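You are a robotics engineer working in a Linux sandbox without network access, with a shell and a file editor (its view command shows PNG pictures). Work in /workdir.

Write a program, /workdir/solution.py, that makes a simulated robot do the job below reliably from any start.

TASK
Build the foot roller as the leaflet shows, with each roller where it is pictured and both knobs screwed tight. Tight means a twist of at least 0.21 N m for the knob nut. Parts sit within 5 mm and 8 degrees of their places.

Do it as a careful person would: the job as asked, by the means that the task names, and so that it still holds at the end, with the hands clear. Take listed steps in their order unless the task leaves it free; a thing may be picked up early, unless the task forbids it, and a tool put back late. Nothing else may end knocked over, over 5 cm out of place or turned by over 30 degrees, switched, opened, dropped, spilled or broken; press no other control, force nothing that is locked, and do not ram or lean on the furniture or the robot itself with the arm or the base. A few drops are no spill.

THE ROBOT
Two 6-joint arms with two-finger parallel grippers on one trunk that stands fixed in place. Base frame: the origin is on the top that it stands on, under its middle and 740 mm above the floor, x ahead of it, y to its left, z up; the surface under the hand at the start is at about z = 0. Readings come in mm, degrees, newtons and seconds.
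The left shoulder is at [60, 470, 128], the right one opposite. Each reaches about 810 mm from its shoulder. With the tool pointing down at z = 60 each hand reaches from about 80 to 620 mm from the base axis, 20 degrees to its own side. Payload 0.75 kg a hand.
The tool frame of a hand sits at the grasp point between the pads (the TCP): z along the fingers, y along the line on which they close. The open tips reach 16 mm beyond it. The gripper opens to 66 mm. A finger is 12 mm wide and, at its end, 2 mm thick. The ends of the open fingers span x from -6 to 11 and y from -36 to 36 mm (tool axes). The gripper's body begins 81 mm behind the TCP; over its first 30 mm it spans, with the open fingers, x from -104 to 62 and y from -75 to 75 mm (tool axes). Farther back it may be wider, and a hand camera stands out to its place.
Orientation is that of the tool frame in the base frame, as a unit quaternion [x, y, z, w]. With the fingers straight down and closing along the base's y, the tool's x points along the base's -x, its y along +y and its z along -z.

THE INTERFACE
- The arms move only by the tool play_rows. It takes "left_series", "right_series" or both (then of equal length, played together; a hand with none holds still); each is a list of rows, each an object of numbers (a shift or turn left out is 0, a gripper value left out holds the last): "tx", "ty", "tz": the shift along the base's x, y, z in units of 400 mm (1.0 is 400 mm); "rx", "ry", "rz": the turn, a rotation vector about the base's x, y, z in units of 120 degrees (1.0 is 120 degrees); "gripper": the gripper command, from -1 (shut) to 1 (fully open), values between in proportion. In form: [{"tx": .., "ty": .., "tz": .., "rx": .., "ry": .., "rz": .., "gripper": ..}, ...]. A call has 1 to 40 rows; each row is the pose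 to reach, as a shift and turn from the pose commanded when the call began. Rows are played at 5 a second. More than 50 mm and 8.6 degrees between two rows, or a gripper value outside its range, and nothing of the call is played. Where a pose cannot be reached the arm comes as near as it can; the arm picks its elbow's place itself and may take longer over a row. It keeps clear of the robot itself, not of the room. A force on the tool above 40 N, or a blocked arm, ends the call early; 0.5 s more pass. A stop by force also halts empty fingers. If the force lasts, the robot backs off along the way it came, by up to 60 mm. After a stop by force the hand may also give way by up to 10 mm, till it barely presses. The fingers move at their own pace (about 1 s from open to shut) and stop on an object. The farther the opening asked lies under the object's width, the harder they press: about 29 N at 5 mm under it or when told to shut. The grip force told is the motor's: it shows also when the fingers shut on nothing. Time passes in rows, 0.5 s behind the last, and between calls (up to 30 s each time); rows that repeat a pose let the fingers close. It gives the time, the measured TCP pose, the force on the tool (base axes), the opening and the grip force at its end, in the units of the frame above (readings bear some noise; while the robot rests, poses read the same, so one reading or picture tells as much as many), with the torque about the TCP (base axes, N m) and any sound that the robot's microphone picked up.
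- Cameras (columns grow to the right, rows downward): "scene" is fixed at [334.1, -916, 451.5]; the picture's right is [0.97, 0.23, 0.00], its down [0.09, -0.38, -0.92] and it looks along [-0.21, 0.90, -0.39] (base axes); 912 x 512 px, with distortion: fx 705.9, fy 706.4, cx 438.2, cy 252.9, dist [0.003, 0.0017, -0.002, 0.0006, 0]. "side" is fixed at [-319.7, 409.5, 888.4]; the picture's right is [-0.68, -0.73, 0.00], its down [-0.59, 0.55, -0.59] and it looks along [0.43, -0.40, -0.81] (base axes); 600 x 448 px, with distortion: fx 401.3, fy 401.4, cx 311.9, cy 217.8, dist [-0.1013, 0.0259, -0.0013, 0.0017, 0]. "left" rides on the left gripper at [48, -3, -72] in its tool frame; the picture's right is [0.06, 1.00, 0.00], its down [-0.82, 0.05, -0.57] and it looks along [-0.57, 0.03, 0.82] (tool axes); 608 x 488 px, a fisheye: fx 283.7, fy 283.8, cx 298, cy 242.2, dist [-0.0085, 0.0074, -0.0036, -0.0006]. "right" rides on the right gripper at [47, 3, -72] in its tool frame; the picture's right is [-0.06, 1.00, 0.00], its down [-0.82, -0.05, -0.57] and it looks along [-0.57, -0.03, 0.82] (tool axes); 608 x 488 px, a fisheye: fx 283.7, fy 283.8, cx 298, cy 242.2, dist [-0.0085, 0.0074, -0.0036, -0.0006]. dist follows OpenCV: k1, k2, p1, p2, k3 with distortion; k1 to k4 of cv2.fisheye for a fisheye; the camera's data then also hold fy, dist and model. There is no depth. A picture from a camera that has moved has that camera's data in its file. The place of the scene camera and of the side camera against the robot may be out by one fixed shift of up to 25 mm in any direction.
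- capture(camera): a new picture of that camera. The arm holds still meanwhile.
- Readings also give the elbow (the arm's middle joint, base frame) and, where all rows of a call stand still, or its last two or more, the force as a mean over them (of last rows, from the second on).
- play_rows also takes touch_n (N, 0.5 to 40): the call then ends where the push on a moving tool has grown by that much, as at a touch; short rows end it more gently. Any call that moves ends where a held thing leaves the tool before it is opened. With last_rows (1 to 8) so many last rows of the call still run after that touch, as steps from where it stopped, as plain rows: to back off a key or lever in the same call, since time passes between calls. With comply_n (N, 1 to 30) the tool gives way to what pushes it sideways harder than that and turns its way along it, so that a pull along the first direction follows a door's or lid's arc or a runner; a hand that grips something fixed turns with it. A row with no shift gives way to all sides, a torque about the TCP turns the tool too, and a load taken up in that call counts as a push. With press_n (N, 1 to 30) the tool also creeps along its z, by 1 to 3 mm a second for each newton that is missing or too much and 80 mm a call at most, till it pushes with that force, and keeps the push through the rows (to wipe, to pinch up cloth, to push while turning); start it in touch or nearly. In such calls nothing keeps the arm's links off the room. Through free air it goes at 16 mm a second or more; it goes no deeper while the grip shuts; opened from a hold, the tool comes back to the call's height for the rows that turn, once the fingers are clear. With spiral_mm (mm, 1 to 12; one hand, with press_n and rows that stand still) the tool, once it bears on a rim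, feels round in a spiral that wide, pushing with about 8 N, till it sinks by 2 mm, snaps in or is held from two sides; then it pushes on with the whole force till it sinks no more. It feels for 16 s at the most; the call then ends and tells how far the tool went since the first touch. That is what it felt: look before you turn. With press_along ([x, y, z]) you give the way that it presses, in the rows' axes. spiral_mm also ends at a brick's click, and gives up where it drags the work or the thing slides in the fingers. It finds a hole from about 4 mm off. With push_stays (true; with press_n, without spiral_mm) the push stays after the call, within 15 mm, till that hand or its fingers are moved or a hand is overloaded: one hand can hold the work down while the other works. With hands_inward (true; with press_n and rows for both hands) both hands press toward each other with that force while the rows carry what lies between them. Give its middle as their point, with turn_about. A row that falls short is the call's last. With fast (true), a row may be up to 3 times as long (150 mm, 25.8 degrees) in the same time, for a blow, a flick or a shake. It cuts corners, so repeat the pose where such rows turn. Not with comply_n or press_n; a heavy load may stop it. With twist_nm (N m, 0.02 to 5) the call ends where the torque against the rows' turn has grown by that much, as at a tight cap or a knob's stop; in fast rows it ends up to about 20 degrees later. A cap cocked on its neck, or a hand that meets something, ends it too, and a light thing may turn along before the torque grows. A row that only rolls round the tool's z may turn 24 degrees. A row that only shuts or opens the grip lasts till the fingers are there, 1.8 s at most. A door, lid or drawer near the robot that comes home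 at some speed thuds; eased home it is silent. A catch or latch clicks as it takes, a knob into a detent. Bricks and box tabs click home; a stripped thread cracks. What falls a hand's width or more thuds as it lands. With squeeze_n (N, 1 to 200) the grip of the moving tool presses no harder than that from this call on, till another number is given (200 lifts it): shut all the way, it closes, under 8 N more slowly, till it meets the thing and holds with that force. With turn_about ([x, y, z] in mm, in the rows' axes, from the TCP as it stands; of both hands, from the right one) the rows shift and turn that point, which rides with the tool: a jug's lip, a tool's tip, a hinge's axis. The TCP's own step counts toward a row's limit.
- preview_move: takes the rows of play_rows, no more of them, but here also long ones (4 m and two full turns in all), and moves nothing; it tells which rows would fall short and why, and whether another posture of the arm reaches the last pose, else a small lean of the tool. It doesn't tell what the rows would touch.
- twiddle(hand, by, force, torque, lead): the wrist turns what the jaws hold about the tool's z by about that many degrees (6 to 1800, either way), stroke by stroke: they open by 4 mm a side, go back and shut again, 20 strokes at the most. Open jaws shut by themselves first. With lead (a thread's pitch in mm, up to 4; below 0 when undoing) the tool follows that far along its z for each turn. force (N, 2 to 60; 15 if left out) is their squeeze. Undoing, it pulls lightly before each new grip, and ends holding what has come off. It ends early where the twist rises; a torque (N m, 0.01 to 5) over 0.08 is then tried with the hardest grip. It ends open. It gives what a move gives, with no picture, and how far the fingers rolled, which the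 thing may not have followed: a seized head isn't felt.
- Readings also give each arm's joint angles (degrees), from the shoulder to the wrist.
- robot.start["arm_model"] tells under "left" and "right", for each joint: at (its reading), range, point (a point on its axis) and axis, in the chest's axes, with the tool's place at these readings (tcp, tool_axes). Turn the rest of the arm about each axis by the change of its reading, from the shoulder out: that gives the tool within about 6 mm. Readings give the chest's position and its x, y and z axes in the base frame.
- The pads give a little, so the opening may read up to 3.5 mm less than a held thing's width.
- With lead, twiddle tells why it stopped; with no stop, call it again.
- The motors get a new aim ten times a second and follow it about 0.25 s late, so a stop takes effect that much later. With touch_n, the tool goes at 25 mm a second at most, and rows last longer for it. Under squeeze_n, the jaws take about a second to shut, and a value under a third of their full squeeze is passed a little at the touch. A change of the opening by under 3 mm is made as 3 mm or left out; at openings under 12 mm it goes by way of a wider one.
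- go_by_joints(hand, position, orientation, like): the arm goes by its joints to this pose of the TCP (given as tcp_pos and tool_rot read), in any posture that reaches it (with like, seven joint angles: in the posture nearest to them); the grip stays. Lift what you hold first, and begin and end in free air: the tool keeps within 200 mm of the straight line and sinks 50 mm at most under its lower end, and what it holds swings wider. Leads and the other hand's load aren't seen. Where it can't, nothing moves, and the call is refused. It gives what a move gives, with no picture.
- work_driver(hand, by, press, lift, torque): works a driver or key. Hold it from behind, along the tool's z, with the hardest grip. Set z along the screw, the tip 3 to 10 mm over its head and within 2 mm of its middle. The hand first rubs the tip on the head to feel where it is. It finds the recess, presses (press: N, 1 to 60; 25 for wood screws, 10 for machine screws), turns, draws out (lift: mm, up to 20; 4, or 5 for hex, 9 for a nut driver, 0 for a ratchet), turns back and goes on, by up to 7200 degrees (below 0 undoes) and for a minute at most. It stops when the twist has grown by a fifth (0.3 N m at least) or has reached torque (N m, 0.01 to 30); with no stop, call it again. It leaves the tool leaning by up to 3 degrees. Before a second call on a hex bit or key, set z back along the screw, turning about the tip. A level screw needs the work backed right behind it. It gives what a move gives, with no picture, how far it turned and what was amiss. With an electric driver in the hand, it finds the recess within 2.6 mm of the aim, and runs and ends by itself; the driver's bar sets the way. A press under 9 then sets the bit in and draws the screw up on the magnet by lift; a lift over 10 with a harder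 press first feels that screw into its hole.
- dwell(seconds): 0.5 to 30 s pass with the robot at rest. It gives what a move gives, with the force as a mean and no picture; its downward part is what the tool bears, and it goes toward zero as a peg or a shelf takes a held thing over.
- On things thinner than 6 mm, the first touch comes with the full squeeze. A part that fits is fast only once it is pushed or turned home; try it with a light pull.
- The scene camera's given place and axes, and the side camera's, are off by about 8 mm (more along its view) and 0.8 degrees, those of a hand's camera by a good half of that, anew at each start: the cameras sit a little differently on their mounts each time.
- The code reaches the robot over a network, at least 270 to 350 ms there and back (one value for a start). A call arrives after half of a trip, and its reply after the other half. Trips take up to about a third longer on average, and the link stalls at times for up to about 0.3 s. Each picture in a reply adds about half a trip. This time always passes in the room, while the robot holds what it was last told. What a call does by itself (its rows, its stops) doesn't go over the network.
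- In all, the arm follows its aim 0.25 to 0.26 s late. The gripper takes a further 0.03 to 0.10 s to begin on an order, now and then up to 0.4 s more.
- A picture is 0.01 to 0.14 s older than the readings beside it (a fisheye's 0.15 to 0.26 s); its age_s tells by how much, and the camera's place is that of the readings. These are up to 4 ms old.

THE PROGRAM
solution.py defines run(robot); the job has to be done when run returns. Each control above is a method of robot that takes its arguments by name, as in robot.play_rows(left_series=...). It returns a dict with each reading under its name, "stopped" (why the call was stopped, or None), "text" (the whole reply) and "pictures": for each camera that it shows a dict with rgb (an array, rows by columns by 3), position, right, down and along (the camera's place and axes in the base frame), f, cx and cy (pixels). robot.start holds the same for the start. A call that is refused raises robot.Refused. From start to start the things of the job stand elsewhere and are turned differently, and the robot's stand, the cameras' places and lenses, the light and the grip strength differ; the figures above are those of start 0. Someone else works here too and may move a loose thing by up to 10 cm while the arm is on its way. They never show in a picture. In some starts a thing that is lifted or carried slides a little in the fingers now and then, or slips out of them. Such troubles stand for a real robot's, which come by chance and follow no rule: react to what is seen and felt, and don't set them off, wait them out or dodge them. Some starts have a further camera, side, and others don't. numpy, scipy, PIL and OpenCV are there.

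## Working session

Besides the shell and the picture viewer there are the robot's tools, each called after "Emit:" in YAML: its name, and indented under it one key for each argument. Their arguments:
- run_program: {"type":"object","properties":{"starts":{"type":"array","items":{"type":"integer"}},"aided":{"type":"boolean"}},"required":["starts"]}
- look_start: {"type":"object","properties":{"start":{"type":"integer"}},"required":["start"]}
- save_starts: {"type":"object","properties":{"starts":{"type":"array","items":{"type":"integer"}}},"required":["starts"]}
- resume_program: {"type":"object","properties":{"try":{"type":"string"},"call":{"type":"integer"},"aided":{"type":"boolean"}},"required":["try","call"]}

Start 0 reads:
time_s: 0.0
left_tcp_pos: [327.2, 260.4, 242.1]
left_tool_rot: [0.001, 1.0, 0.004, -0.003]
left_force: [0.4, -0.7, -0.2]
left_torque: [0.03, 0.05, 0.0]
left_opening: 66.0
left_finger_force: 0.0
left_joint angles: [38.1, -3.4, 0.0, 91.3, 0.0, 92.7, 38.0]
left_elbow: [93.0, 444.2, 431.1]
right_tcp_pos: [396.1, -470.9, 237.8]
right_tool_rot: [0.0, 1.0, -0.001, -0.005]
right_force: [0.4, 0.6, 0.3]
right_torque: [0.0, -0.02, -0.02]
right_opening: 66.0
right_finger_force: 0.1
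right_joint angles: [-0.1, -4.0, 0.0, 92.9, -0.1, 91.8, -0.2]
right_elbow: [98.2, -470.0, 431.1]
chest position: [-0.1, -0.1, 128.1]
chest axes: [[1.0, 0.0, 0.0], [0.0, 1.0, 0.0], [0.0, 0.0, 1.0]]
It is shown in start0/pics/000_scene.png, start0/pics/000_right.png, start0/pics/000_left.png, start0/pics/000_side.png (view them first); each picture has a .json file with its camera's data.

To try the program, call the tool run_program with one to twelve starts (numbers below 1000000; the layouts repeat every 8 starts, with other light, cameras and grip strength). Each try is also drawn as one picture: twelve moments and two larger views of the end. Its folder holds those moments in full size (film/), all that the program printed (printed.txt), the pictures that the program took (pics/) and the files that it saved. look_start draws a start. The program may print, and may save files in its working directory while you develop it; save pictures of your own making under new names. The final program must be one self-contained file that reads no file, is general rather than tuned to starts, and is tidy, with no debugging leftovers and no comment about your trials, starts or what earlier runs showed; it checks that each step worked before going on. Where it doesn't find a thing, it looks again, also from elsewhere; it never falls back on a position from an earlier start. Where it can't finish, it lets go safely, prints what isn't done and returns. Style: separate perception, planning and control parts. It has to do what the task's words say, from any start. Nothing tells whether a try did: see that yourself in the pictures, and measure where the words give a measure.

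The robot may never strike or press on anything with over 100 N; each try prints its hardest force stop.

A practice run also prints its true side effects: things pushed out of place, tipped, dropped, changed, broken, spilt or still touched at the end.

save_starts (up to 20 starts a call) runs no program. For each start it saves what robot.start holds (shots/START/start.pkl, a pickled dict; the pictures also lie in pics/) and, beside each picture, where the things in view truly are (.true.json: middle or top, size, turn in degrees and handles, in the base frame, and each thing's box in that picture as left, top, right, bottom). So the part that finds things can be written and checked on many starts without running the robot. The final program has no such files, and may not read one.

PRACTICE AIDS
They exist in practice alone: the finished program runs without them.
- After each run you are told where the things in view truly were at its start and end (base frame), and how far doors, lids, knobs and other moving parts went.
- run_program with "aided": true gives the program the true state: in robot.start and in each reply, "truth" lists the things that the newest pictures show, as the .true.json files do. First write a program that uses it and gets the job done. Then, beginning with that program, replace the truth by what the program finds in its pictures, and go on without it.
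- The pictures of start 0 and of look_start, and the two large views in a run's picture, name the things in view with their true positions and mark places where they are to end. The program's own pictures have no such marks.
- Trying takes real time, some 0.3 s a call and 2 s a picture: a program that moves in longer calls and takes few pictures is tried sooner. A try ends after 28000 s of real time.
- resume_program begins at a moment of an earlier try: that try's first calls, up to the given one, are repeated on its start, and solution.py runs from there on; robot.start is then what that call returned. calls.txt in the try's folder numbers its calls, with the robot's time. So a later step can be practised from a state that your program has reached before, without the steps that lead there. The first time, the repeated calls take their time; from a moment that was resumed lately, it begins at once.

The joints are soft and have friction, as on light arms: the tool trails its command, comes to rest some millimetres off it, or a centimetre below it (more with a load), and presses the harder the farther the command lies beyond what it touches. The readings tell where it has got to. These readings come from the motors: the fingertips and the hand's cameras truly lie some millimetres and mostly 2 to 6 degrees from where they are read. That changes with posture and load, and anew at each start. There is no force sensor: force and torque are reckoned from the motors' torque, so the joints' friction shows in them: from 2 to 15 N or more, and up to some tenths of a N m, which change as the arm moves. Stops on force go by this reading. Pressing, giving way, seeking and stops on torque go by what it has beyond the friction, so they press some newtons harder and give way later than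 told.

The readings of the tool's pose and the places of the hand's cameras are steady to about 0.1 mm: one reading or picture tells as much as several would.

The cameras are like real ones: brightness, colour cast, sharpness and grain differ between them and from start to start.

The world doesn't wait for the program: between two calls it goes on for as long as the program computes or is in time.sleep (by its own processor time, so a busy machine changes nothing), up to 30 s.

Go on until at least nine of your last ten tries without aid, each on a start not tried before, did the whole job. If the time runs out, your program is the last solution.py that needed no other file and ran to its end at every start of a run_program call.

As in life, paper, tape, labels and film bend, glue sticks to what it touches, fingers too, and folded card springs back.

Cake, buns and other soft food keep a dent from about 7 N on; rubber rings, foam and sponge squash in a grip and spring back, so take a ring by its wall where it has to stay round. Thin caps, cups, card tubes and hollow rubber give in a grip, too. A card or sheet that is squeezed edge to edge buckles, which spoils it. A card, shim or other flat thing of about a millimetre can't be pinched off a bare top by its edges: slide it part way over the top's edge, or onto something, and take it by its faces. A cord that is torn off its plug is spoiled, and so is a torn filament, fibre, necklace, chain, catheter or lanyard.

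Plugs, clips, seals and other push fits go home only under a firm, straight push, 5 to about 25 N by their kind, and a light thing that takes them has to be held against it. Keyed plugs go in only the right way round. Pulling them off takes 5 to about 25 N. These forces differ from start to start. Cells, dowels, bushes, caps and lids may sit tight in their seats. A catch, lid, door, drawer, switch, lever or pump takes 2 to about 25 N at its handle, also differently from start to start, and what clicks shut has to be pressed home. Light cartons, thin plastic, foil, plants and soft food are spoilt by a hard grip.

```bash
cd /workdir; ls -laR . | head -50; cat start0/pics/*.json; nproc; free -g; python3 -c "import cv2, scipy, numpy; print(cv2.__version__, scipy.__version__, numpy.__version__)"
```

```text
.:
total 16
drwxr-xr-x  4 agent agent 4096 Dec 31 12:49 .
drwxr-xr-x 22 root  root  4096 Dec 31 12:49 ..
drwxr-xr-x  2 agent agent 4096 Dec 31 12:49 pics
drwxr-xr-x  3 agent agent 4096 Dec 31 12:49 start0

./pics:
total 8
drwxr-xr-x 2 agent agent 4096 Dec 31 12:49 .
drwxr-xr-x 4 agent agent 4096 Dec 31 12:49 ..

./start0:
total 12
drwxr-xr-x 3 agent agent 4096 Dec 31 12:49 .
drwxr-xr-x 4 agent agent 4096 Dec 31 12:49 ..
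drwxr-xr-x 2 agent agent 4096 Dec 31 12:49 pics

./start0/pics:
total 1924
drwxr-xr-x 2 agent agent   4096 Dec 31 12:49 .
drwxr-xr-x 3 agent agent   4096 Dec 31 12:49 ..
-rw-r--r-- 1 agent agent    273 Jan  1  1970 000_left.json
-rw-r--r-- 1 agent agent 353062 Jan  1  1970 000_left.png
-rw-r--r-- 1 agent agent    275 Jan  1  1970 000_right.json
-rw-r--r-- 1 agent agent 370519 Jan  1  1970 000_right.png
-rw-r--r-- 1 agent agent    269 Jan  1  1970 000_scene.json
-rw-r--r-- 1 agent agent 744502 Jan  1  1970 000_scene.png
-rw-r--r-- 1 agent agent    276 Jan  1  1970 000_side.json
-rw-r--r-- 1 agent agent 469124 Jan  1  1970 000_side.png
{"position": [278.9, 257.4, 314.4], "right": [-0.0586, 0.9983, 0.0062], "down": [0.8218, 0.0447, 0.5679], "along": [0.5666, 0.0384, -0.8231], "f": 283.7, "cx": 298.0, "cy": 242.2, "fy": 283.8, "dist": [-0.0085, 0.0074, -0.0036, -0.0006], "model": "fisheye", "age_s": 0.207}{"position": [350.9, -467.1, 310.1], "right": [0.0589, 0.9982, -0.0025], "down": [0.8237, -0.0472, 0.5651], "along": [0.5641, -0.0354, -0.825], "f": 283.7, "cx": 298.0, "cy": 242.2, "fy": 283.8, "dist": [-0.0085, 0.0074, -0.0036, -0.0006], "model": "fisheye", "age_s": 0.165}{"position": [334.1, -916.0, 451.5], "right": [0.9731, 0.2305, 0.0], "down": [0.0904, -0.3818, -0.9198], "along": [-0.212, 0.895, -0.3924], "f": 705.9, "cx": 438.2, "cy": 252.9, "fy": 706.4, "dist": [0.003, 0.0017, -0.002, 0.0006, 0], "model": "radial", "age_s": 0.015}{"position": [-319.7, 409.5, 888.4], "right": [-0.6808, -0.7325, 0.0], "down": [-0.5898, 0.5481, -0.5931], "along": [0.4344, -0.4037, -0.8051], "f": 401.3, "cx": 311.9, "cy": 217.8, "fy": 401.4, "dist": [-0.1013, 0.0259, -0.0013, 0.0017, 0], "model": "radial", "age_s": 0.024}2
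               total        used        free      shared  buff/cache   available
Mem:               3           0           3           0           0           3
Swap:              0           0           0
4.12.0 1.16.1 2.3.5
```

View /workdir/start0/pics/000_scene.png

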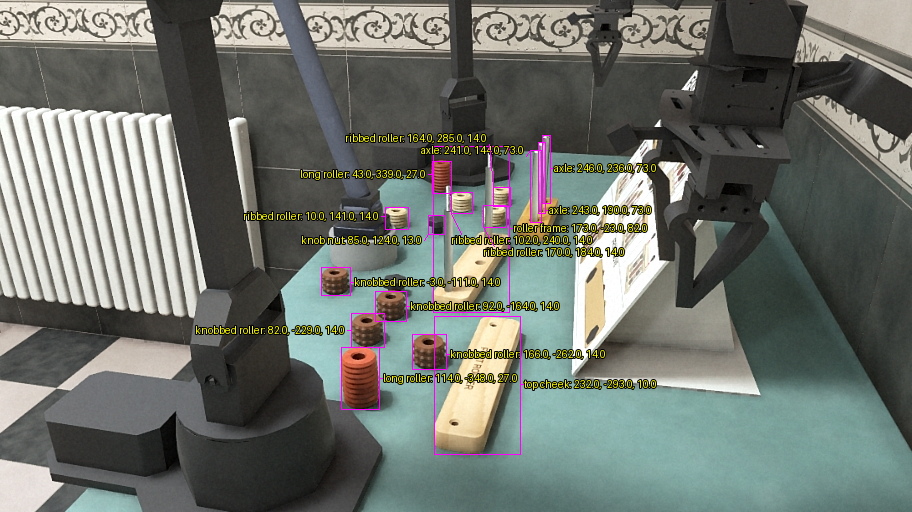

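View /workdir/start0/pics/000_right.png

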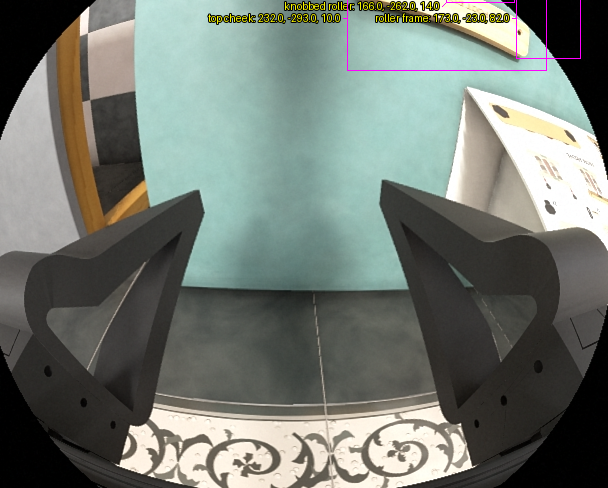

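View /workdir/start0/pics/000_left.png

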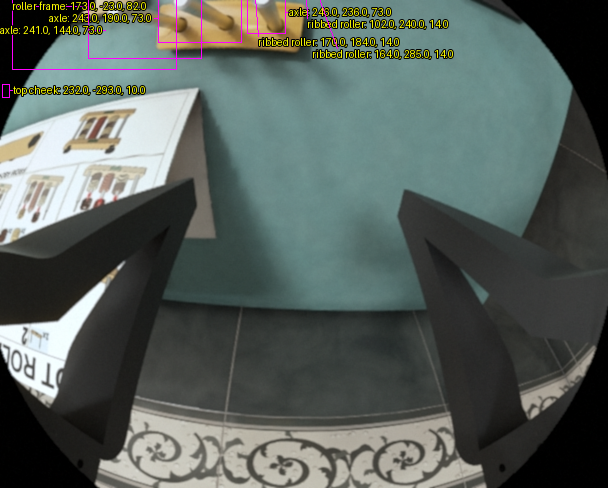

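View /workdir/start0/pics/000_side.png

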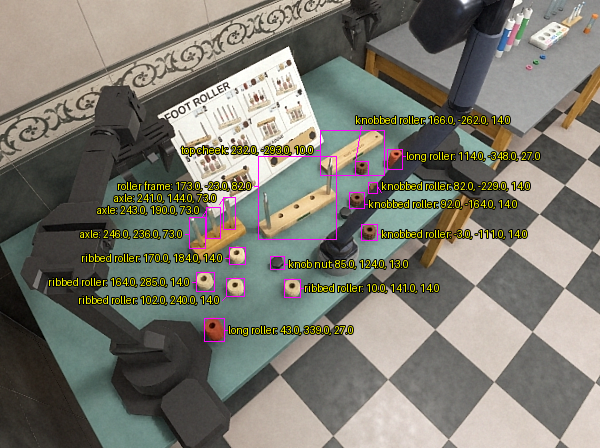

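Emit:
save_starts:
  starts: [0,1,2,3,4,5,6,7,8,9,10,11,12,13,14,15]

```text
shots/0: start.pkl, pics/000_scene.true.json, pics/000_right.true.json, pics/000_left.true.json, pics/000_side.true.json
shots/1: start.pkl, pics/000_scene.true.json, pics/000_right.true.json, pics/000_left.true.json, pics/000_side.true.json
shots/2: start.pkl, pics/000_scene.true.json, pics/000_right.true.json, pics/000_left.true.json, pics/000_side.true.json
shots/3: start.pkl, pics/000_scene.true.json, pics/000_right.true.json, pics/000_left.true.json, pics/000_side.true.json
shots/4: start.pkl, pics/000_scene.true.json, pics/000_right.true.json, pics/000_left.true.json, pics/000_side.true.json
shots/5: start.pkl, pics/000_scene.true.json, pics/000_right.true.json, pics/000_left.true.json, pics/000_side.true.json
shots/6: start.pkl, pics/000_scene.true.json, pics/000_right.true.json, pics/000_left.true.json, pics/000_side.true.json
shots/7: start.pkl, pics/000_scene.true.json, pics/000_right.true.json, pics/000_left.true.json, pics/000_side.true.json
shots/8: start.pkl, pics/000_scene.true.json, pics/000_right.true.json, pics/000_left.true.json, pics/000_side.true.json
shots/9: start.pkl, pics/000_scene.true.json, pics/000_right.true.json, pics/000_left.true.json, pics/000_side.true.json
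shots/10: start.pkl, pics/000_scene.true.json, pics/000_right.true.json, pics/000_left.true.json, pics/000_side.true.json
shots/11: start.pkl, pics/000_scene.true.json, pics/000_right.true.json, pics/000_left.true.json, pics/000_side.true.json
shots/12: start.pkl, pics/000_scene.true.json, pics/000_right.true.json, pics/000_left.true.json, pics/000_side.true.json
shots/13: start.pkl, pics/000_scene.true.json, pics/000_right.true.json, pics/000_left.true.json, pics/000_side.true.json
shots/14: start.pkl, pics/000_scene.true.json, pics/000_right.true.json, pics/000_left.true.json, pics/000_side.true.json
shots/15: start.pkl, pics/000_scene.true.json, pics/000_right.true.json, pics/000_left.true.json, pics/000_side.true.json
```

```bash
cd /workdir; ls -R shots/0 pics; for f in shots/0/pics/*.true.json; do echo $f; cat $f; echo; done; python3 -c "
import pickle
s=pickle.load(open('shots/0/start.pkl','rb'))
for k,v in s.items():
    if k=='pictures':
        for c,p in v.items(): print(c,{a:(b if a!='rgb' else b.shape) for a,b in p.items()})
    else: print(k,repr(v))
"; pip list 2>/dev/null
```

```text
pics:

shots/0:
pics
start.pkl

shots/0/pics:
000_left.json
000_left.png
000_left.true.json
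000_right.json
000_right.png
000_right.true.json
000_scene.json
000_scene.png
000_scene.true.json
000_side.json
000_side.png
000_side.true.json
shots/0/pics/000_left.true.json
{"time_s": 0.0, "things": [{"name": "roller frame", "centre": [173.0, -23.0, 82.0], "size": [230.0, 48.0, 163.0], "yaw": -96.0, "tilt": 0, "foot_top_z": [0.0, 163.0], "box": [12, -61, 176, 69]}, {"name": "axle", "centre": [246.0, 236.0, 73.0], "size": [12.0, 12.0, 136.0], "yaw": -93.0, "tilt": 0, "foot_top_z": [5.0, 141.0], "box": [247, -12, 285, 33]}, {"name": "axle", "centre": [243.0, 190.0, 73.0], "size": [12.0, 12.0, 136.0], "yaw": -93.0, "tilt": 0, "foot_top_z": [5.0, 141.0], "box": [158, -19, 241, 42]}, {"name": "axle", "centre": [241.0, 144.0, 73.0], "size": [12.0, 12.0, 136.0], "yaw": -93.0, "tilt": 0, "foot_top_z": [5.0, 141.0], "box": [88, -22, 201, 58]}, {"name": "ribbed roller", "centre": [10.0, 141.0, 14.0], "size": [37.0, 37.0, 27.0], "yaw": -88.0, "tilt": 0, "foot_top_z": [0.0, 27.0]}, {"name": "knobbed roller", "centre": [-3.0, -111.0, 14.0], "size": [37.0, 37.0, 27.0], "yaw": -110.0, "tilt": 0, "foot_top_z": [0.0, 27.0]}, {"name": "knobbed roller", "centre": [82.0, -229.0, 14.0], "size": [37.0, 37.0, 27.0], "yaw": -119.0, "tilt": 0, "foot_top_z": [0.0, 27.0]}, {"name": "ribbed roller", "centre": [102.0, 240.0, 14.0], "size": [37.0, 37.0, 27.0], "yaw": -54.0, "tilt": 0, "foot_top_z": [0.0, 27.0], "box": [280, -77, 303, -74]}, {"name": "ribbed roller", "centre": [170.0, 184.0, 14.0], "size": [37.0, 37.0, 27.0], "yaw": -79.0, "tilt": 0, "foot_top_z": [0.0, 27.0], "box": [196, -62, 254, -16]}, {"name": "knobbed roller", "centre": [92.0, -164.0, 14.0], "size": [37.0, 37.0, 27.0], "yaw": -81.0, "tilt": 0, "foot_top_z": [0.0, 27.0]}, {"name": "knobbed roller", "centre": [166.0, -262.0, 14.0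], "size": [37.0, 37.0, 27.0], "yaw": -77.0, "tilt": 0, "foot_top_z": [0.0, 27.0]}, {"name": "ribbed roller", "centre": [164.0, 285.0, 14.0], "size": [37.0, 37.0, 27.0], "yaw": -89.0, "tilt": 0, "foot_top_z": [0.0, 27.0], "box": [312, -62, 363, -21]}, {"name": "long roller", "centre": [43.0, 339.0, 27.0], "size": [37.0, 37.0, 54.0], "yaw": -101.0, "tilt": 0, "foot_top_z": [0.0, 54.0]}, {"name": "long roller", "centre": [114.0, -348.0, 27.0], "size": [37.0, 37.0, 54.0], "yaw": -71.0, "tilt": 0, "foot_top_z": [0.0, 54.0]}, {"name": "top cheek", "centre": [232.0, -293.0, 10.0], "size": [230.0, 48.0, 20.0], "yaw": -92.0, "tilt": 0, "foot_top_z": [0.0, 20.0], "box": [2, 84, 9, 97]}, {"name": "knob nut", "centre": [85.0, 124.0, 13.0], "size": [32.0, 32.0, 25.0], "yaw": -99.0, "tilt": 0, "foot_top_z": [0.0, 25.0]}]}
shots/0/pics/000_right.true.json
{"time_s": 0.0, "things": [{"name": "roller frame", "centre": [173.0, -23.0, 82.0], "size": [230.0, 48.0, 163.0], "yaw": -96.0, "tilt": 0, "foot_top_z": [0.0, 163.0], "box": [516, -21, 580, 58]}, {"name": "axle", "centre": [246.0, 236.0, 73.0], "size": [12.0, 12.0, 136.0], "yaw": -93.0, "tilt": 0, "foot_top_z": [5.0, 141.0]}, {"name": "axle", "centre": [243.0, 190.0, 73.0], "size": [12.0, 12.0, 136.0], "yaw": -93.0, "tilt": 0, "foot_top_z": [5.0, 141.0]}, {"name": "axle", "centre": [241.0, 144.0, 73.0], "size": [12.0, 12.0, 136.0], "yaw": -93.0, "tilt": 0, "foot_top_z": [5.0, 141.0]}, {"name": "ribbed roller", "centre": [10.0, 141.0, 14.0], "size": [37.0, 37.0, 27.0], "yaw": -88.0, "tilt": 0, "foot_top_z": [0.0, 27.0]}, {"name": "knobbed roller", "centre": [-3.0, -111.0, 14.0], "size": [37.0, 37.0, 27.0], "yaw": -110.0, "tilt": 0, "foot_top_z": [0.0, 27.0]}, {"name": "knobbed roller", "centre": [82.0, -229.0, 14.0], "size": [37.0, 37.0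, 27.0], "yaw": -119.0, "tilt": 0, "foot_top_z": [0.0, 27.0]}, {"name": "ribbed roller", "centre": [102.0, 240.0, 14.0], "size": [37.0, 37.0, 27.0], "yaw": -54.0, "tilt": 0, "foot_top_z": [0.0, 27.0]}, {"name": "ribbed roller", "centre": [170.0, 184.0, 14.0], "size": [37.0, 37.0, 27.0], "yaw": -79.0, "tilt": 0, "foot_top_z": [0.0, 27.0]}, {"name": "knobbed roller", "centre": [92.0, -164.0, 14.0], "size": [37.0, 37.0, 27.0], "yaw": -81.0, "tilt": 0, "foot_top_z": [0.0, 27.0]}, {"name": "knobbed roller", "centre": [166.0, -262.0, 14.0], "size": [37.0, 37.0, 27.0], "yaw": -77.0, "tilt": 0, "foot_top_z": [0.0, 27.0], "box": [446, -53, 514, 2]}, {"name": "ribbed roller", "centre": [164.0, 285.0, 14.0], "size": [37.0, 37.0, 27.0], "yaw": -89.0, "tilt": 0, "foot_top_z": [0.0, 27.0]}, {"name": "long roller", "centre": [43.0, 339.0, 27.0], "size": [37.0, 37.0, 54.0], "yaw": -101.0, "tilt": 0, "foot_top_z": [0.0, 54.0]}, {"name": "long roller", "centre": [114.0, -348.0, 27.0], "size": [37.0, 37.0, 54.0], "yaw": -71.0, "tilt": 0, "foot_top_z": [0.0, 54.0]}, {"name": "top cheek", "centre": [232.0, -293.0, 10.0], "size": [230.0, 48.0, 20.0], "yaw": -92.0, "tilt": 0, "foot_top_z": [0.0, 20.0], "box": [347, -42, 546, 70]}, {"name": "knob nut", "centre": [85.0, 124.0, 13.0], "size": [32.0, 32.0, 25.0], "yaw": -99.0, "tilt": 0, "foot_top_z": [0.0, 25.0]}]}
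shots/0/pics/000_scene.true.json
{"time_s": 0.0, "things": [{"name": "roller frame", "centre": [173.0, -23.0, 82.0], "size": [230.0, 48.0, 163.0], "yaw": -96.0, "tilt": 0, "foot_top_z": [0.0, 163.0], "box": [433, 146, 509, 312]}, {"name": "axle", "centre": [246.0, 236.0, 73.0], "size": [12.0, 12.0, 136.0], "yaw": -93.0, "tilt": 0, "foot_top_z": [5.0, 141.0], "box": [542, 135, 550, 203]}, {"name": "axle", "centre": [243.0, 190.0, 73.0], "size": [12.0, 12.0, 136.0], "yaw": -93.0, "tilt": 0, "foot_top_z": [5.0, 141.0], "box": [538, 142, 545, 213]}, {"name": "axle", "centre": [241.0, 144.0, 73.0], "size": [12.0, 12.0, 136.0], "yaw": -93.0, "tilt": 0, "foot_top_z": [5.0, 141.0], "box": [530, 150, 541, 222]}, {"name": "ribbed roller", "centre": [10.0, 141.0, 14.0], "size": [37.0, 37.0, 27.0], "yaw": -88.0, "tilt": 0, "foot_top_z": [0.0, 27.0], "box": [385, 207, 408, 229]}, {"name": "knobbed roller", "centre": [-3.0, -111.0, 14.0], "size": [37.0, 37.0, 27.0], "yaw": -110.0, "tilt": 0, "foot_top_z": [0.0, 27.0], "box": [321, 267, 350, 295]}, {"name": "knobbed roller", "centre": [82.0, -229.0, 14.0], "size": [37.0, 37.0, 27.0], "yaw": -119.0, "tilt": 0, "foot_top_z": [0.0, 27.0], "box": [351, 313, 384, 347]}, {"name": "ribbed roller", "centre": [102.0, 240.0, 14.0], "size": [37.0, 37.0, 27.0], "yaw": -54.0, "tilt": 0, "foot_top_z": [0.0, 27.0], "box": [451, 192, 472, 213]}, {"name": "ribbed roller", "centre": [170.0, 184.0, 14.0], "size": [37.0, 37.0, 27.0], "yaw": -79.0, "tilt": 0, "foot_top_z": [0.0, 27.0], "box": [483, 205, 506, 227]}, {"name": "knobbed roller", "centre": [92.0, -164.0, 14.0], "size": [37.0, 37.0, 27.0], "yaw": -81.0, "tilt": 0, "foot_top_z": [0.0, 27.0], "box": [375, 291, 406, 321]}, {"name": "knobbed roller", "centre": [166.0, -262.0, 14.0], "size": [37.0, 37.0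, 27.0], "yaw": -77.0, "tilt": 0, "foot_top_z": [0.0, 27.0], "box": [412, 334, 446, 369]}, {"name": "ribbed roller", "centre": [164.0, 285.0, 14.0], "size": [37.0, 37.0, 27.0], "yaw": -89.0, "tilt": 0, "foot_top_z": [0.0, 27.0], "box": [493, 187, 510, 206]}, {"name": "long roller", "centre": [43.0, 339.0, 27.0], "size": [37.0, 37.0, 54.0], "yaw": -101.0, "tilt": 0, "foot_top_z": [0.0, 54.0], "box": [432, 161, 451, 193]}, {"name": "long roller", "centre": [114.0, -348.0, 27.0], "size": [37.0, 37.0, 54.0], "yaw": -71.0, "tilt": 0, "foot_top_z": [0.0, 54.0], "box": [341, 347, 379, 409]}, {"name": "top cheek", "centre": [232.0, -293.0, 10.0], "size": [230.0, 48.0, 20.0], "yaw": -92.0, "tilt": 0, "foot_top_z": [0.0, 20.0], "box": [434, 316, 520, 454]}, {"name": "knob nut", "centre": [85.0, 124.0, 13.0], "size": [32.0, 32.0, 25.0], "yaw": -99.0, "tilt": 0, "foot_top_z": [0.0, 25.0], "box": [428, 215, 444, 234]}]}
shots/0/pics/000_side.true.json
{"time_s": 0.0, "things": [{"name": "roller frame", "centre": [173.0, -23.0, 82.0], "size": [230.0, 48.0, 163.0], "yaw": -96.0, "tilt": 0, "foot_top_z": [0.0, 163.0], "box": [258, 156, 336, 239]}, {"name": "axle", "centre": [246.0, 236.0, 73.0], "size": [12.0, 12.0, 136.0], "yaw": -93.0, "tilt": 0, "foot_top_z": [5.0, 141.0], "box": [189, 217, 205, 248]}, {"name": "axle", "centre": [243.0, 190.0, 73.0], "size": [12.0, 12.0, 136.0], "yaw": -93.0, "tilt": 0, "foot_top_z": [5.0, 141.0], "box": [206, 207, 220, 238]}, {"name": "axle", "centre": [241.0, 144.0, 73.0], "size": [12.0, 12.0, 136.0], "yaw": -93.0, "tilt": 0, "foot_top_z": [5.0, 141.0], "box": [223, 197, 235, 229]}, {"name": "ribbed roller", "centre": [10.0, 141.0, 14.0], "size": [37.0, 37.0, 27.0], "yaw": -88.0, "tilt": 0, "foot_top_z": [0.0, 27.0], "box": [284, 279, 300, 297]}, {"name":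 "knobbed roller", "centre": [-3.0, -111.0, 14.0], "size": [37.0, 37.0, 27.0], "yaw": -110.0, "tilt": 0, "foot_top_z": [0.0, 27.0], "box": [361, 224, 377, 240]}, {"name": "knobbed roller", "centre": [82.0, -229.0, 14.0], "size": [37.0, 37.0, 27.0], "yaw": -119.0, "tilt": 0, "foot_top_z": [0.0, 27.0], "box": [368, 182, 377, 193]}, {"name": "ribbed roller", "centre": [102.0, 240.0, 14.0], "size": [37.0, 37.0, 27.0], "yaw": -54.0, "tilt": 0, "foot_top_z": [0.0, 27.0], "box": [226, 278, 244, 296]}, {"name": "ribbed roller", "centre": [170.0, 184.0, 14.0], "size": [37.0, 37.0, 27.0], "yaw": -79.0, "tilt": 0, "foot_top_z": [0.0, 27.0], "box": [229, 247, 245, 264]}, {"name": "knobbed roller", "centre": [92.0, -164.0, 14.0], "size": [37.0, 37.0, 27.0], "yaw": -81.0, "tilt": 0, "foot_top_z": [0.0, 27.0], "box": [349, 192, 364, 208]}, {"name": "knobbed roller", "centre": [166.0, -262.0, 14.0], "size": [37.0, 37.0, 27.0], "yaw": -77.0, "tilt": 0, "foot_top_z": [0.0, 27.0], "box": [355, 161, 368, 175]}, {"name": "ribbed roller", "centre": [164.0, 285.0, 14.0], "size": [37.0, 37.0, 27.0], "yaw": -89.0, "tilt": 0, "foot_top_z": [0.0, 27.0], "box": [196, 272, 214, 291]}, {"name": "long roller", "centre": [43.0, 339.0, 27.0], "size": [37.0, 37.0, 54.0], "yaw": -101.0, "tilt": 0, "foot_top_z": [0.0, 54.0], "box": [204, 318, 224, 341]}, {"name": "long roller", "centre": [114.0, -348.0, 27.0], "size": [37.0, 37.0, 54.0], "yaw": -71.0, "tilt": 0, "foot_top_z": [0.0, 54.0], "box": [387, 149, 402, 169]}, {"name": "top cheek", "centre": [232.0, -293.0, 10.0], "size": [230.0, 48.0, 20.0], "yaw": -92.0, "tilt": 0, "foot_top_z": [0.0, 20.0], "box": [320, 130, 384, 175]}, {"name": "knob nut", "centre": [85.0, 124.0, 13.0], "size": [32.0, 32.0, 25.0], "yaw": -99.0, "tilt": 0, "foot_top_z": [0.0, 25.0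], "box": [270, 256, 284, 269]}]}
stopped None
text 'time_s: 0.0\nleft_tcp_pos: [327.2, 260.4, 242.1]\nleft_tool_rot: [0.001, 1.0, 0.004, -0.003]\nleft_force: [0.4, -0.7, -0.2]\nleft_torque: [0.03, 0.05, 0.0]\nleft_opening: 66.0\nleft_finger_force: 0.0\nleft_joint angles: [38.1, -3.4, 0.0, 91.3, 0.0, 92.7, 38.0]\nleft_elbow: [93.0, 444.2, 431.1]\nright_tcp_pos: [396.1, -470.9, 237.8]\nright_tool_rot: [0.0, 1.0, -0.001, -0.005]\nright_force: [0.4, 0.6, 0.3]\nright_torque: [0.0, -0.02, -0.02]\nright_opening: 66.0\nright_finger_force: 0.1\nright_joint angles: [-0.1, -4.0, 0.0, 92.9, -0.1, 91.8, -0.2]\nright_elbow: [98.2, -470.0, 431.1]\nchest position: [-0.1, -0.1, 128.1]\nchest axes: [[1.0, 0.0, 0.0], [0.0, 1.0, 0.0], [0.0, 0.0, 1.0]]'
time_s 0.0
left_tcp_pos [327.2, 260.4, 242.1]
left_tool_rot [0.001, 1.0, 0.004, -0.003]
left_force [0.4, -0.7, -0.2]
left_torque [0.03, 0.05, 0.0]
left_opening 66.0
left_finger_force 0.0
left_joint angles [38.1, -3.4, 0.0, 91.3, 0.0, 92.7, 38.0]
left_elbow [93.0, 444.2, 431.1]
right_tcp_pos [396.1, -470.9, 237.8]
right_tool_rot [0.0, 1.0, -0.001, -0.005]
right_force [0.4, 0.6, 0.3]
right_torque [0.0, -0.02, -0.02]
right_opening 66.0
right_finger_force 0.1
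right_joint angles [-0.1, -4.0, 0.0, 92.9, -0.1, 91.8, -0.2]
right_elbow [98.2, -470.0, 431.1]
chest position [-0.1, -0.1, 128.1]
chest axes [[1.0, 0.0, 0.0], [0.0, 1.0, 0.0], [0.0, 0.0, 1.0]]
scene {'position': array([ 334.1, -916. ,  451.5]), 'right': array([0.9731, 0.2305, 0.    ]), 'down': array([ 0.0904, -0.3818, -0.9198]), 'along': array([-0.212 ,  0.895 , -0.3924]), 'f': 705.9, 'cx': 438.2, 'cy': 252.9, 'fy': 706.4, 'dist': array([ 0.003 ,  0.0017, -0.002 ,  0.0006,  0.    ]), 'model': 'radial', 'age_s': 0.015, 'rgb': (512, 912, 3)}
right {'position': array([ 350.9, -467.1,  310.1]), 'right': array([ 0.0589,  0.9982, -0.0025]), 'down': array([ 0.8237, -0.0472,  0.5651]), 'along': array([ 0.5641, -0.0354, -0.825 ]), 'f': 283.7, 'cx': 298.0, 'cy': 242.2, 'fy': 283.8, 'dist': array([-0.0085,  0.0074, -0.0036, -0.0006]), 'model': 'fisheye', 'age_s': 0.165, 'rgb': (488, 608, 3)}
left {'position': array([278.9, 257.4, 314.4]), 'right': array([-0.0586,  0.9983,  0.0062]), 'down': array([0.8218, 0.0447, 0.5679]), 'along': array([ 0.5666,  0.0384, -0.8231]), 'f': 283.7, 'cx': 298.0, 'cy': 242.2, 'fy': 283.8, 'dist': array([-0.0085,  0.0074, -0.0036, -0.0006]), 'model': 'fisheye', 'age_s': 0.207, 'rgb': (488, 608, 3)}
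side {'position': array([-319.7,  409.5,  888.4]), 'right': array([-0.6808, -0.7325,  0.    ]), 'down': array([-0.5898,  0.5481, -0.5931]), 'along': array([ 0.4344, -0.4037, -0.8051]), 'f': 401.3, 'cx': 311.9, 'cy': 217.8, 'fy': 401.4, 'dist': array([-0.1013,  0.0259, -0.0013,  0.0017,  0.    ]), 'model': 'radial', 'age_s': 0.024, 'rgb': (448, 600, 3)}
arm_model {'left': {'at': [38.1, -3.38, 0.0, 91.28, 0.02, 92.7, 37.96], 'range': [[-175.0, 175.0], [-104.0, 70.0], [0.0, 0.0], [2.0, 178.0], [-175.0, 175.0], [-105.0, 126.0], [-175.0, 175.0]], 'point': [[60.0, 470.0, -48.0], [60.0, 470.0, 0.0], [60.0, 470.0, 0.0], [92.9, 444.2, 303.0], [250.2, 320.9, 310.3], [328.8, 259.2, 314.0], [327.9, 259.9, 209.2]], 'axis': [[0.0, 0.0, -1.0], [0.617, 0.787, 0.0], [0.0, 0.0, 0.0], [0.617, 0.787, 0.0], [-0.7865, 0.6166, -0.0365], [0.617, 0.787, -0.0003], [0.0084, -0.0063, 0.9999]], 'slides': [False, False, False, False, False, False, False], 'tcp': [327.2, 260.5, 114.2], 'tool_axes': [[-1.0, 0.0016, 0.0077], [0.0016, 1.0, 0.0063], [-0.0076, 0.0063, -1.0]]}, 'right': {'at': [-0.13, -4.02, 0.0, 92.87, -0.06, 91.81, -0.2], 'range': [[-175.0, 175.0], [-104.0, 70.0], [0.0, 0.0], [2.0, 178.0], [-175.0, 175.0], [-105.0, 126.0], [-175.0, 175.0]], 'point': [[60.0, -470.0, -48.0], [60.0, -470.0, 0.0], [60.0, -470.0, 0.0], [98.4, -470.1, 303.5], [298.3, -470.5, 307.5], [398.3, -470.7, 309.5], [397.1, -470.8, 204.7]], 'axis': [[0.0, 0.0, 1.0], [0.0022, 1.0, 0.0], [0.0, 0.0, 0.0], [0.0022, 1.0, 0.0], [0.9998, -0.0022, 0.02], [0.0022, 1.0, -0.001], [-0.0116, -0.001, -0.9999]], 'slides': [False, False, False, False, False, False, False], 'tcp': [396.1, -470.9, 109.7], 'tool_axes': [[-0.9999, -0.0005, 0.0108], [-0.0006, 1.0, -0.001], [-0.0108, -0.001, -0.9999]]}}
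```

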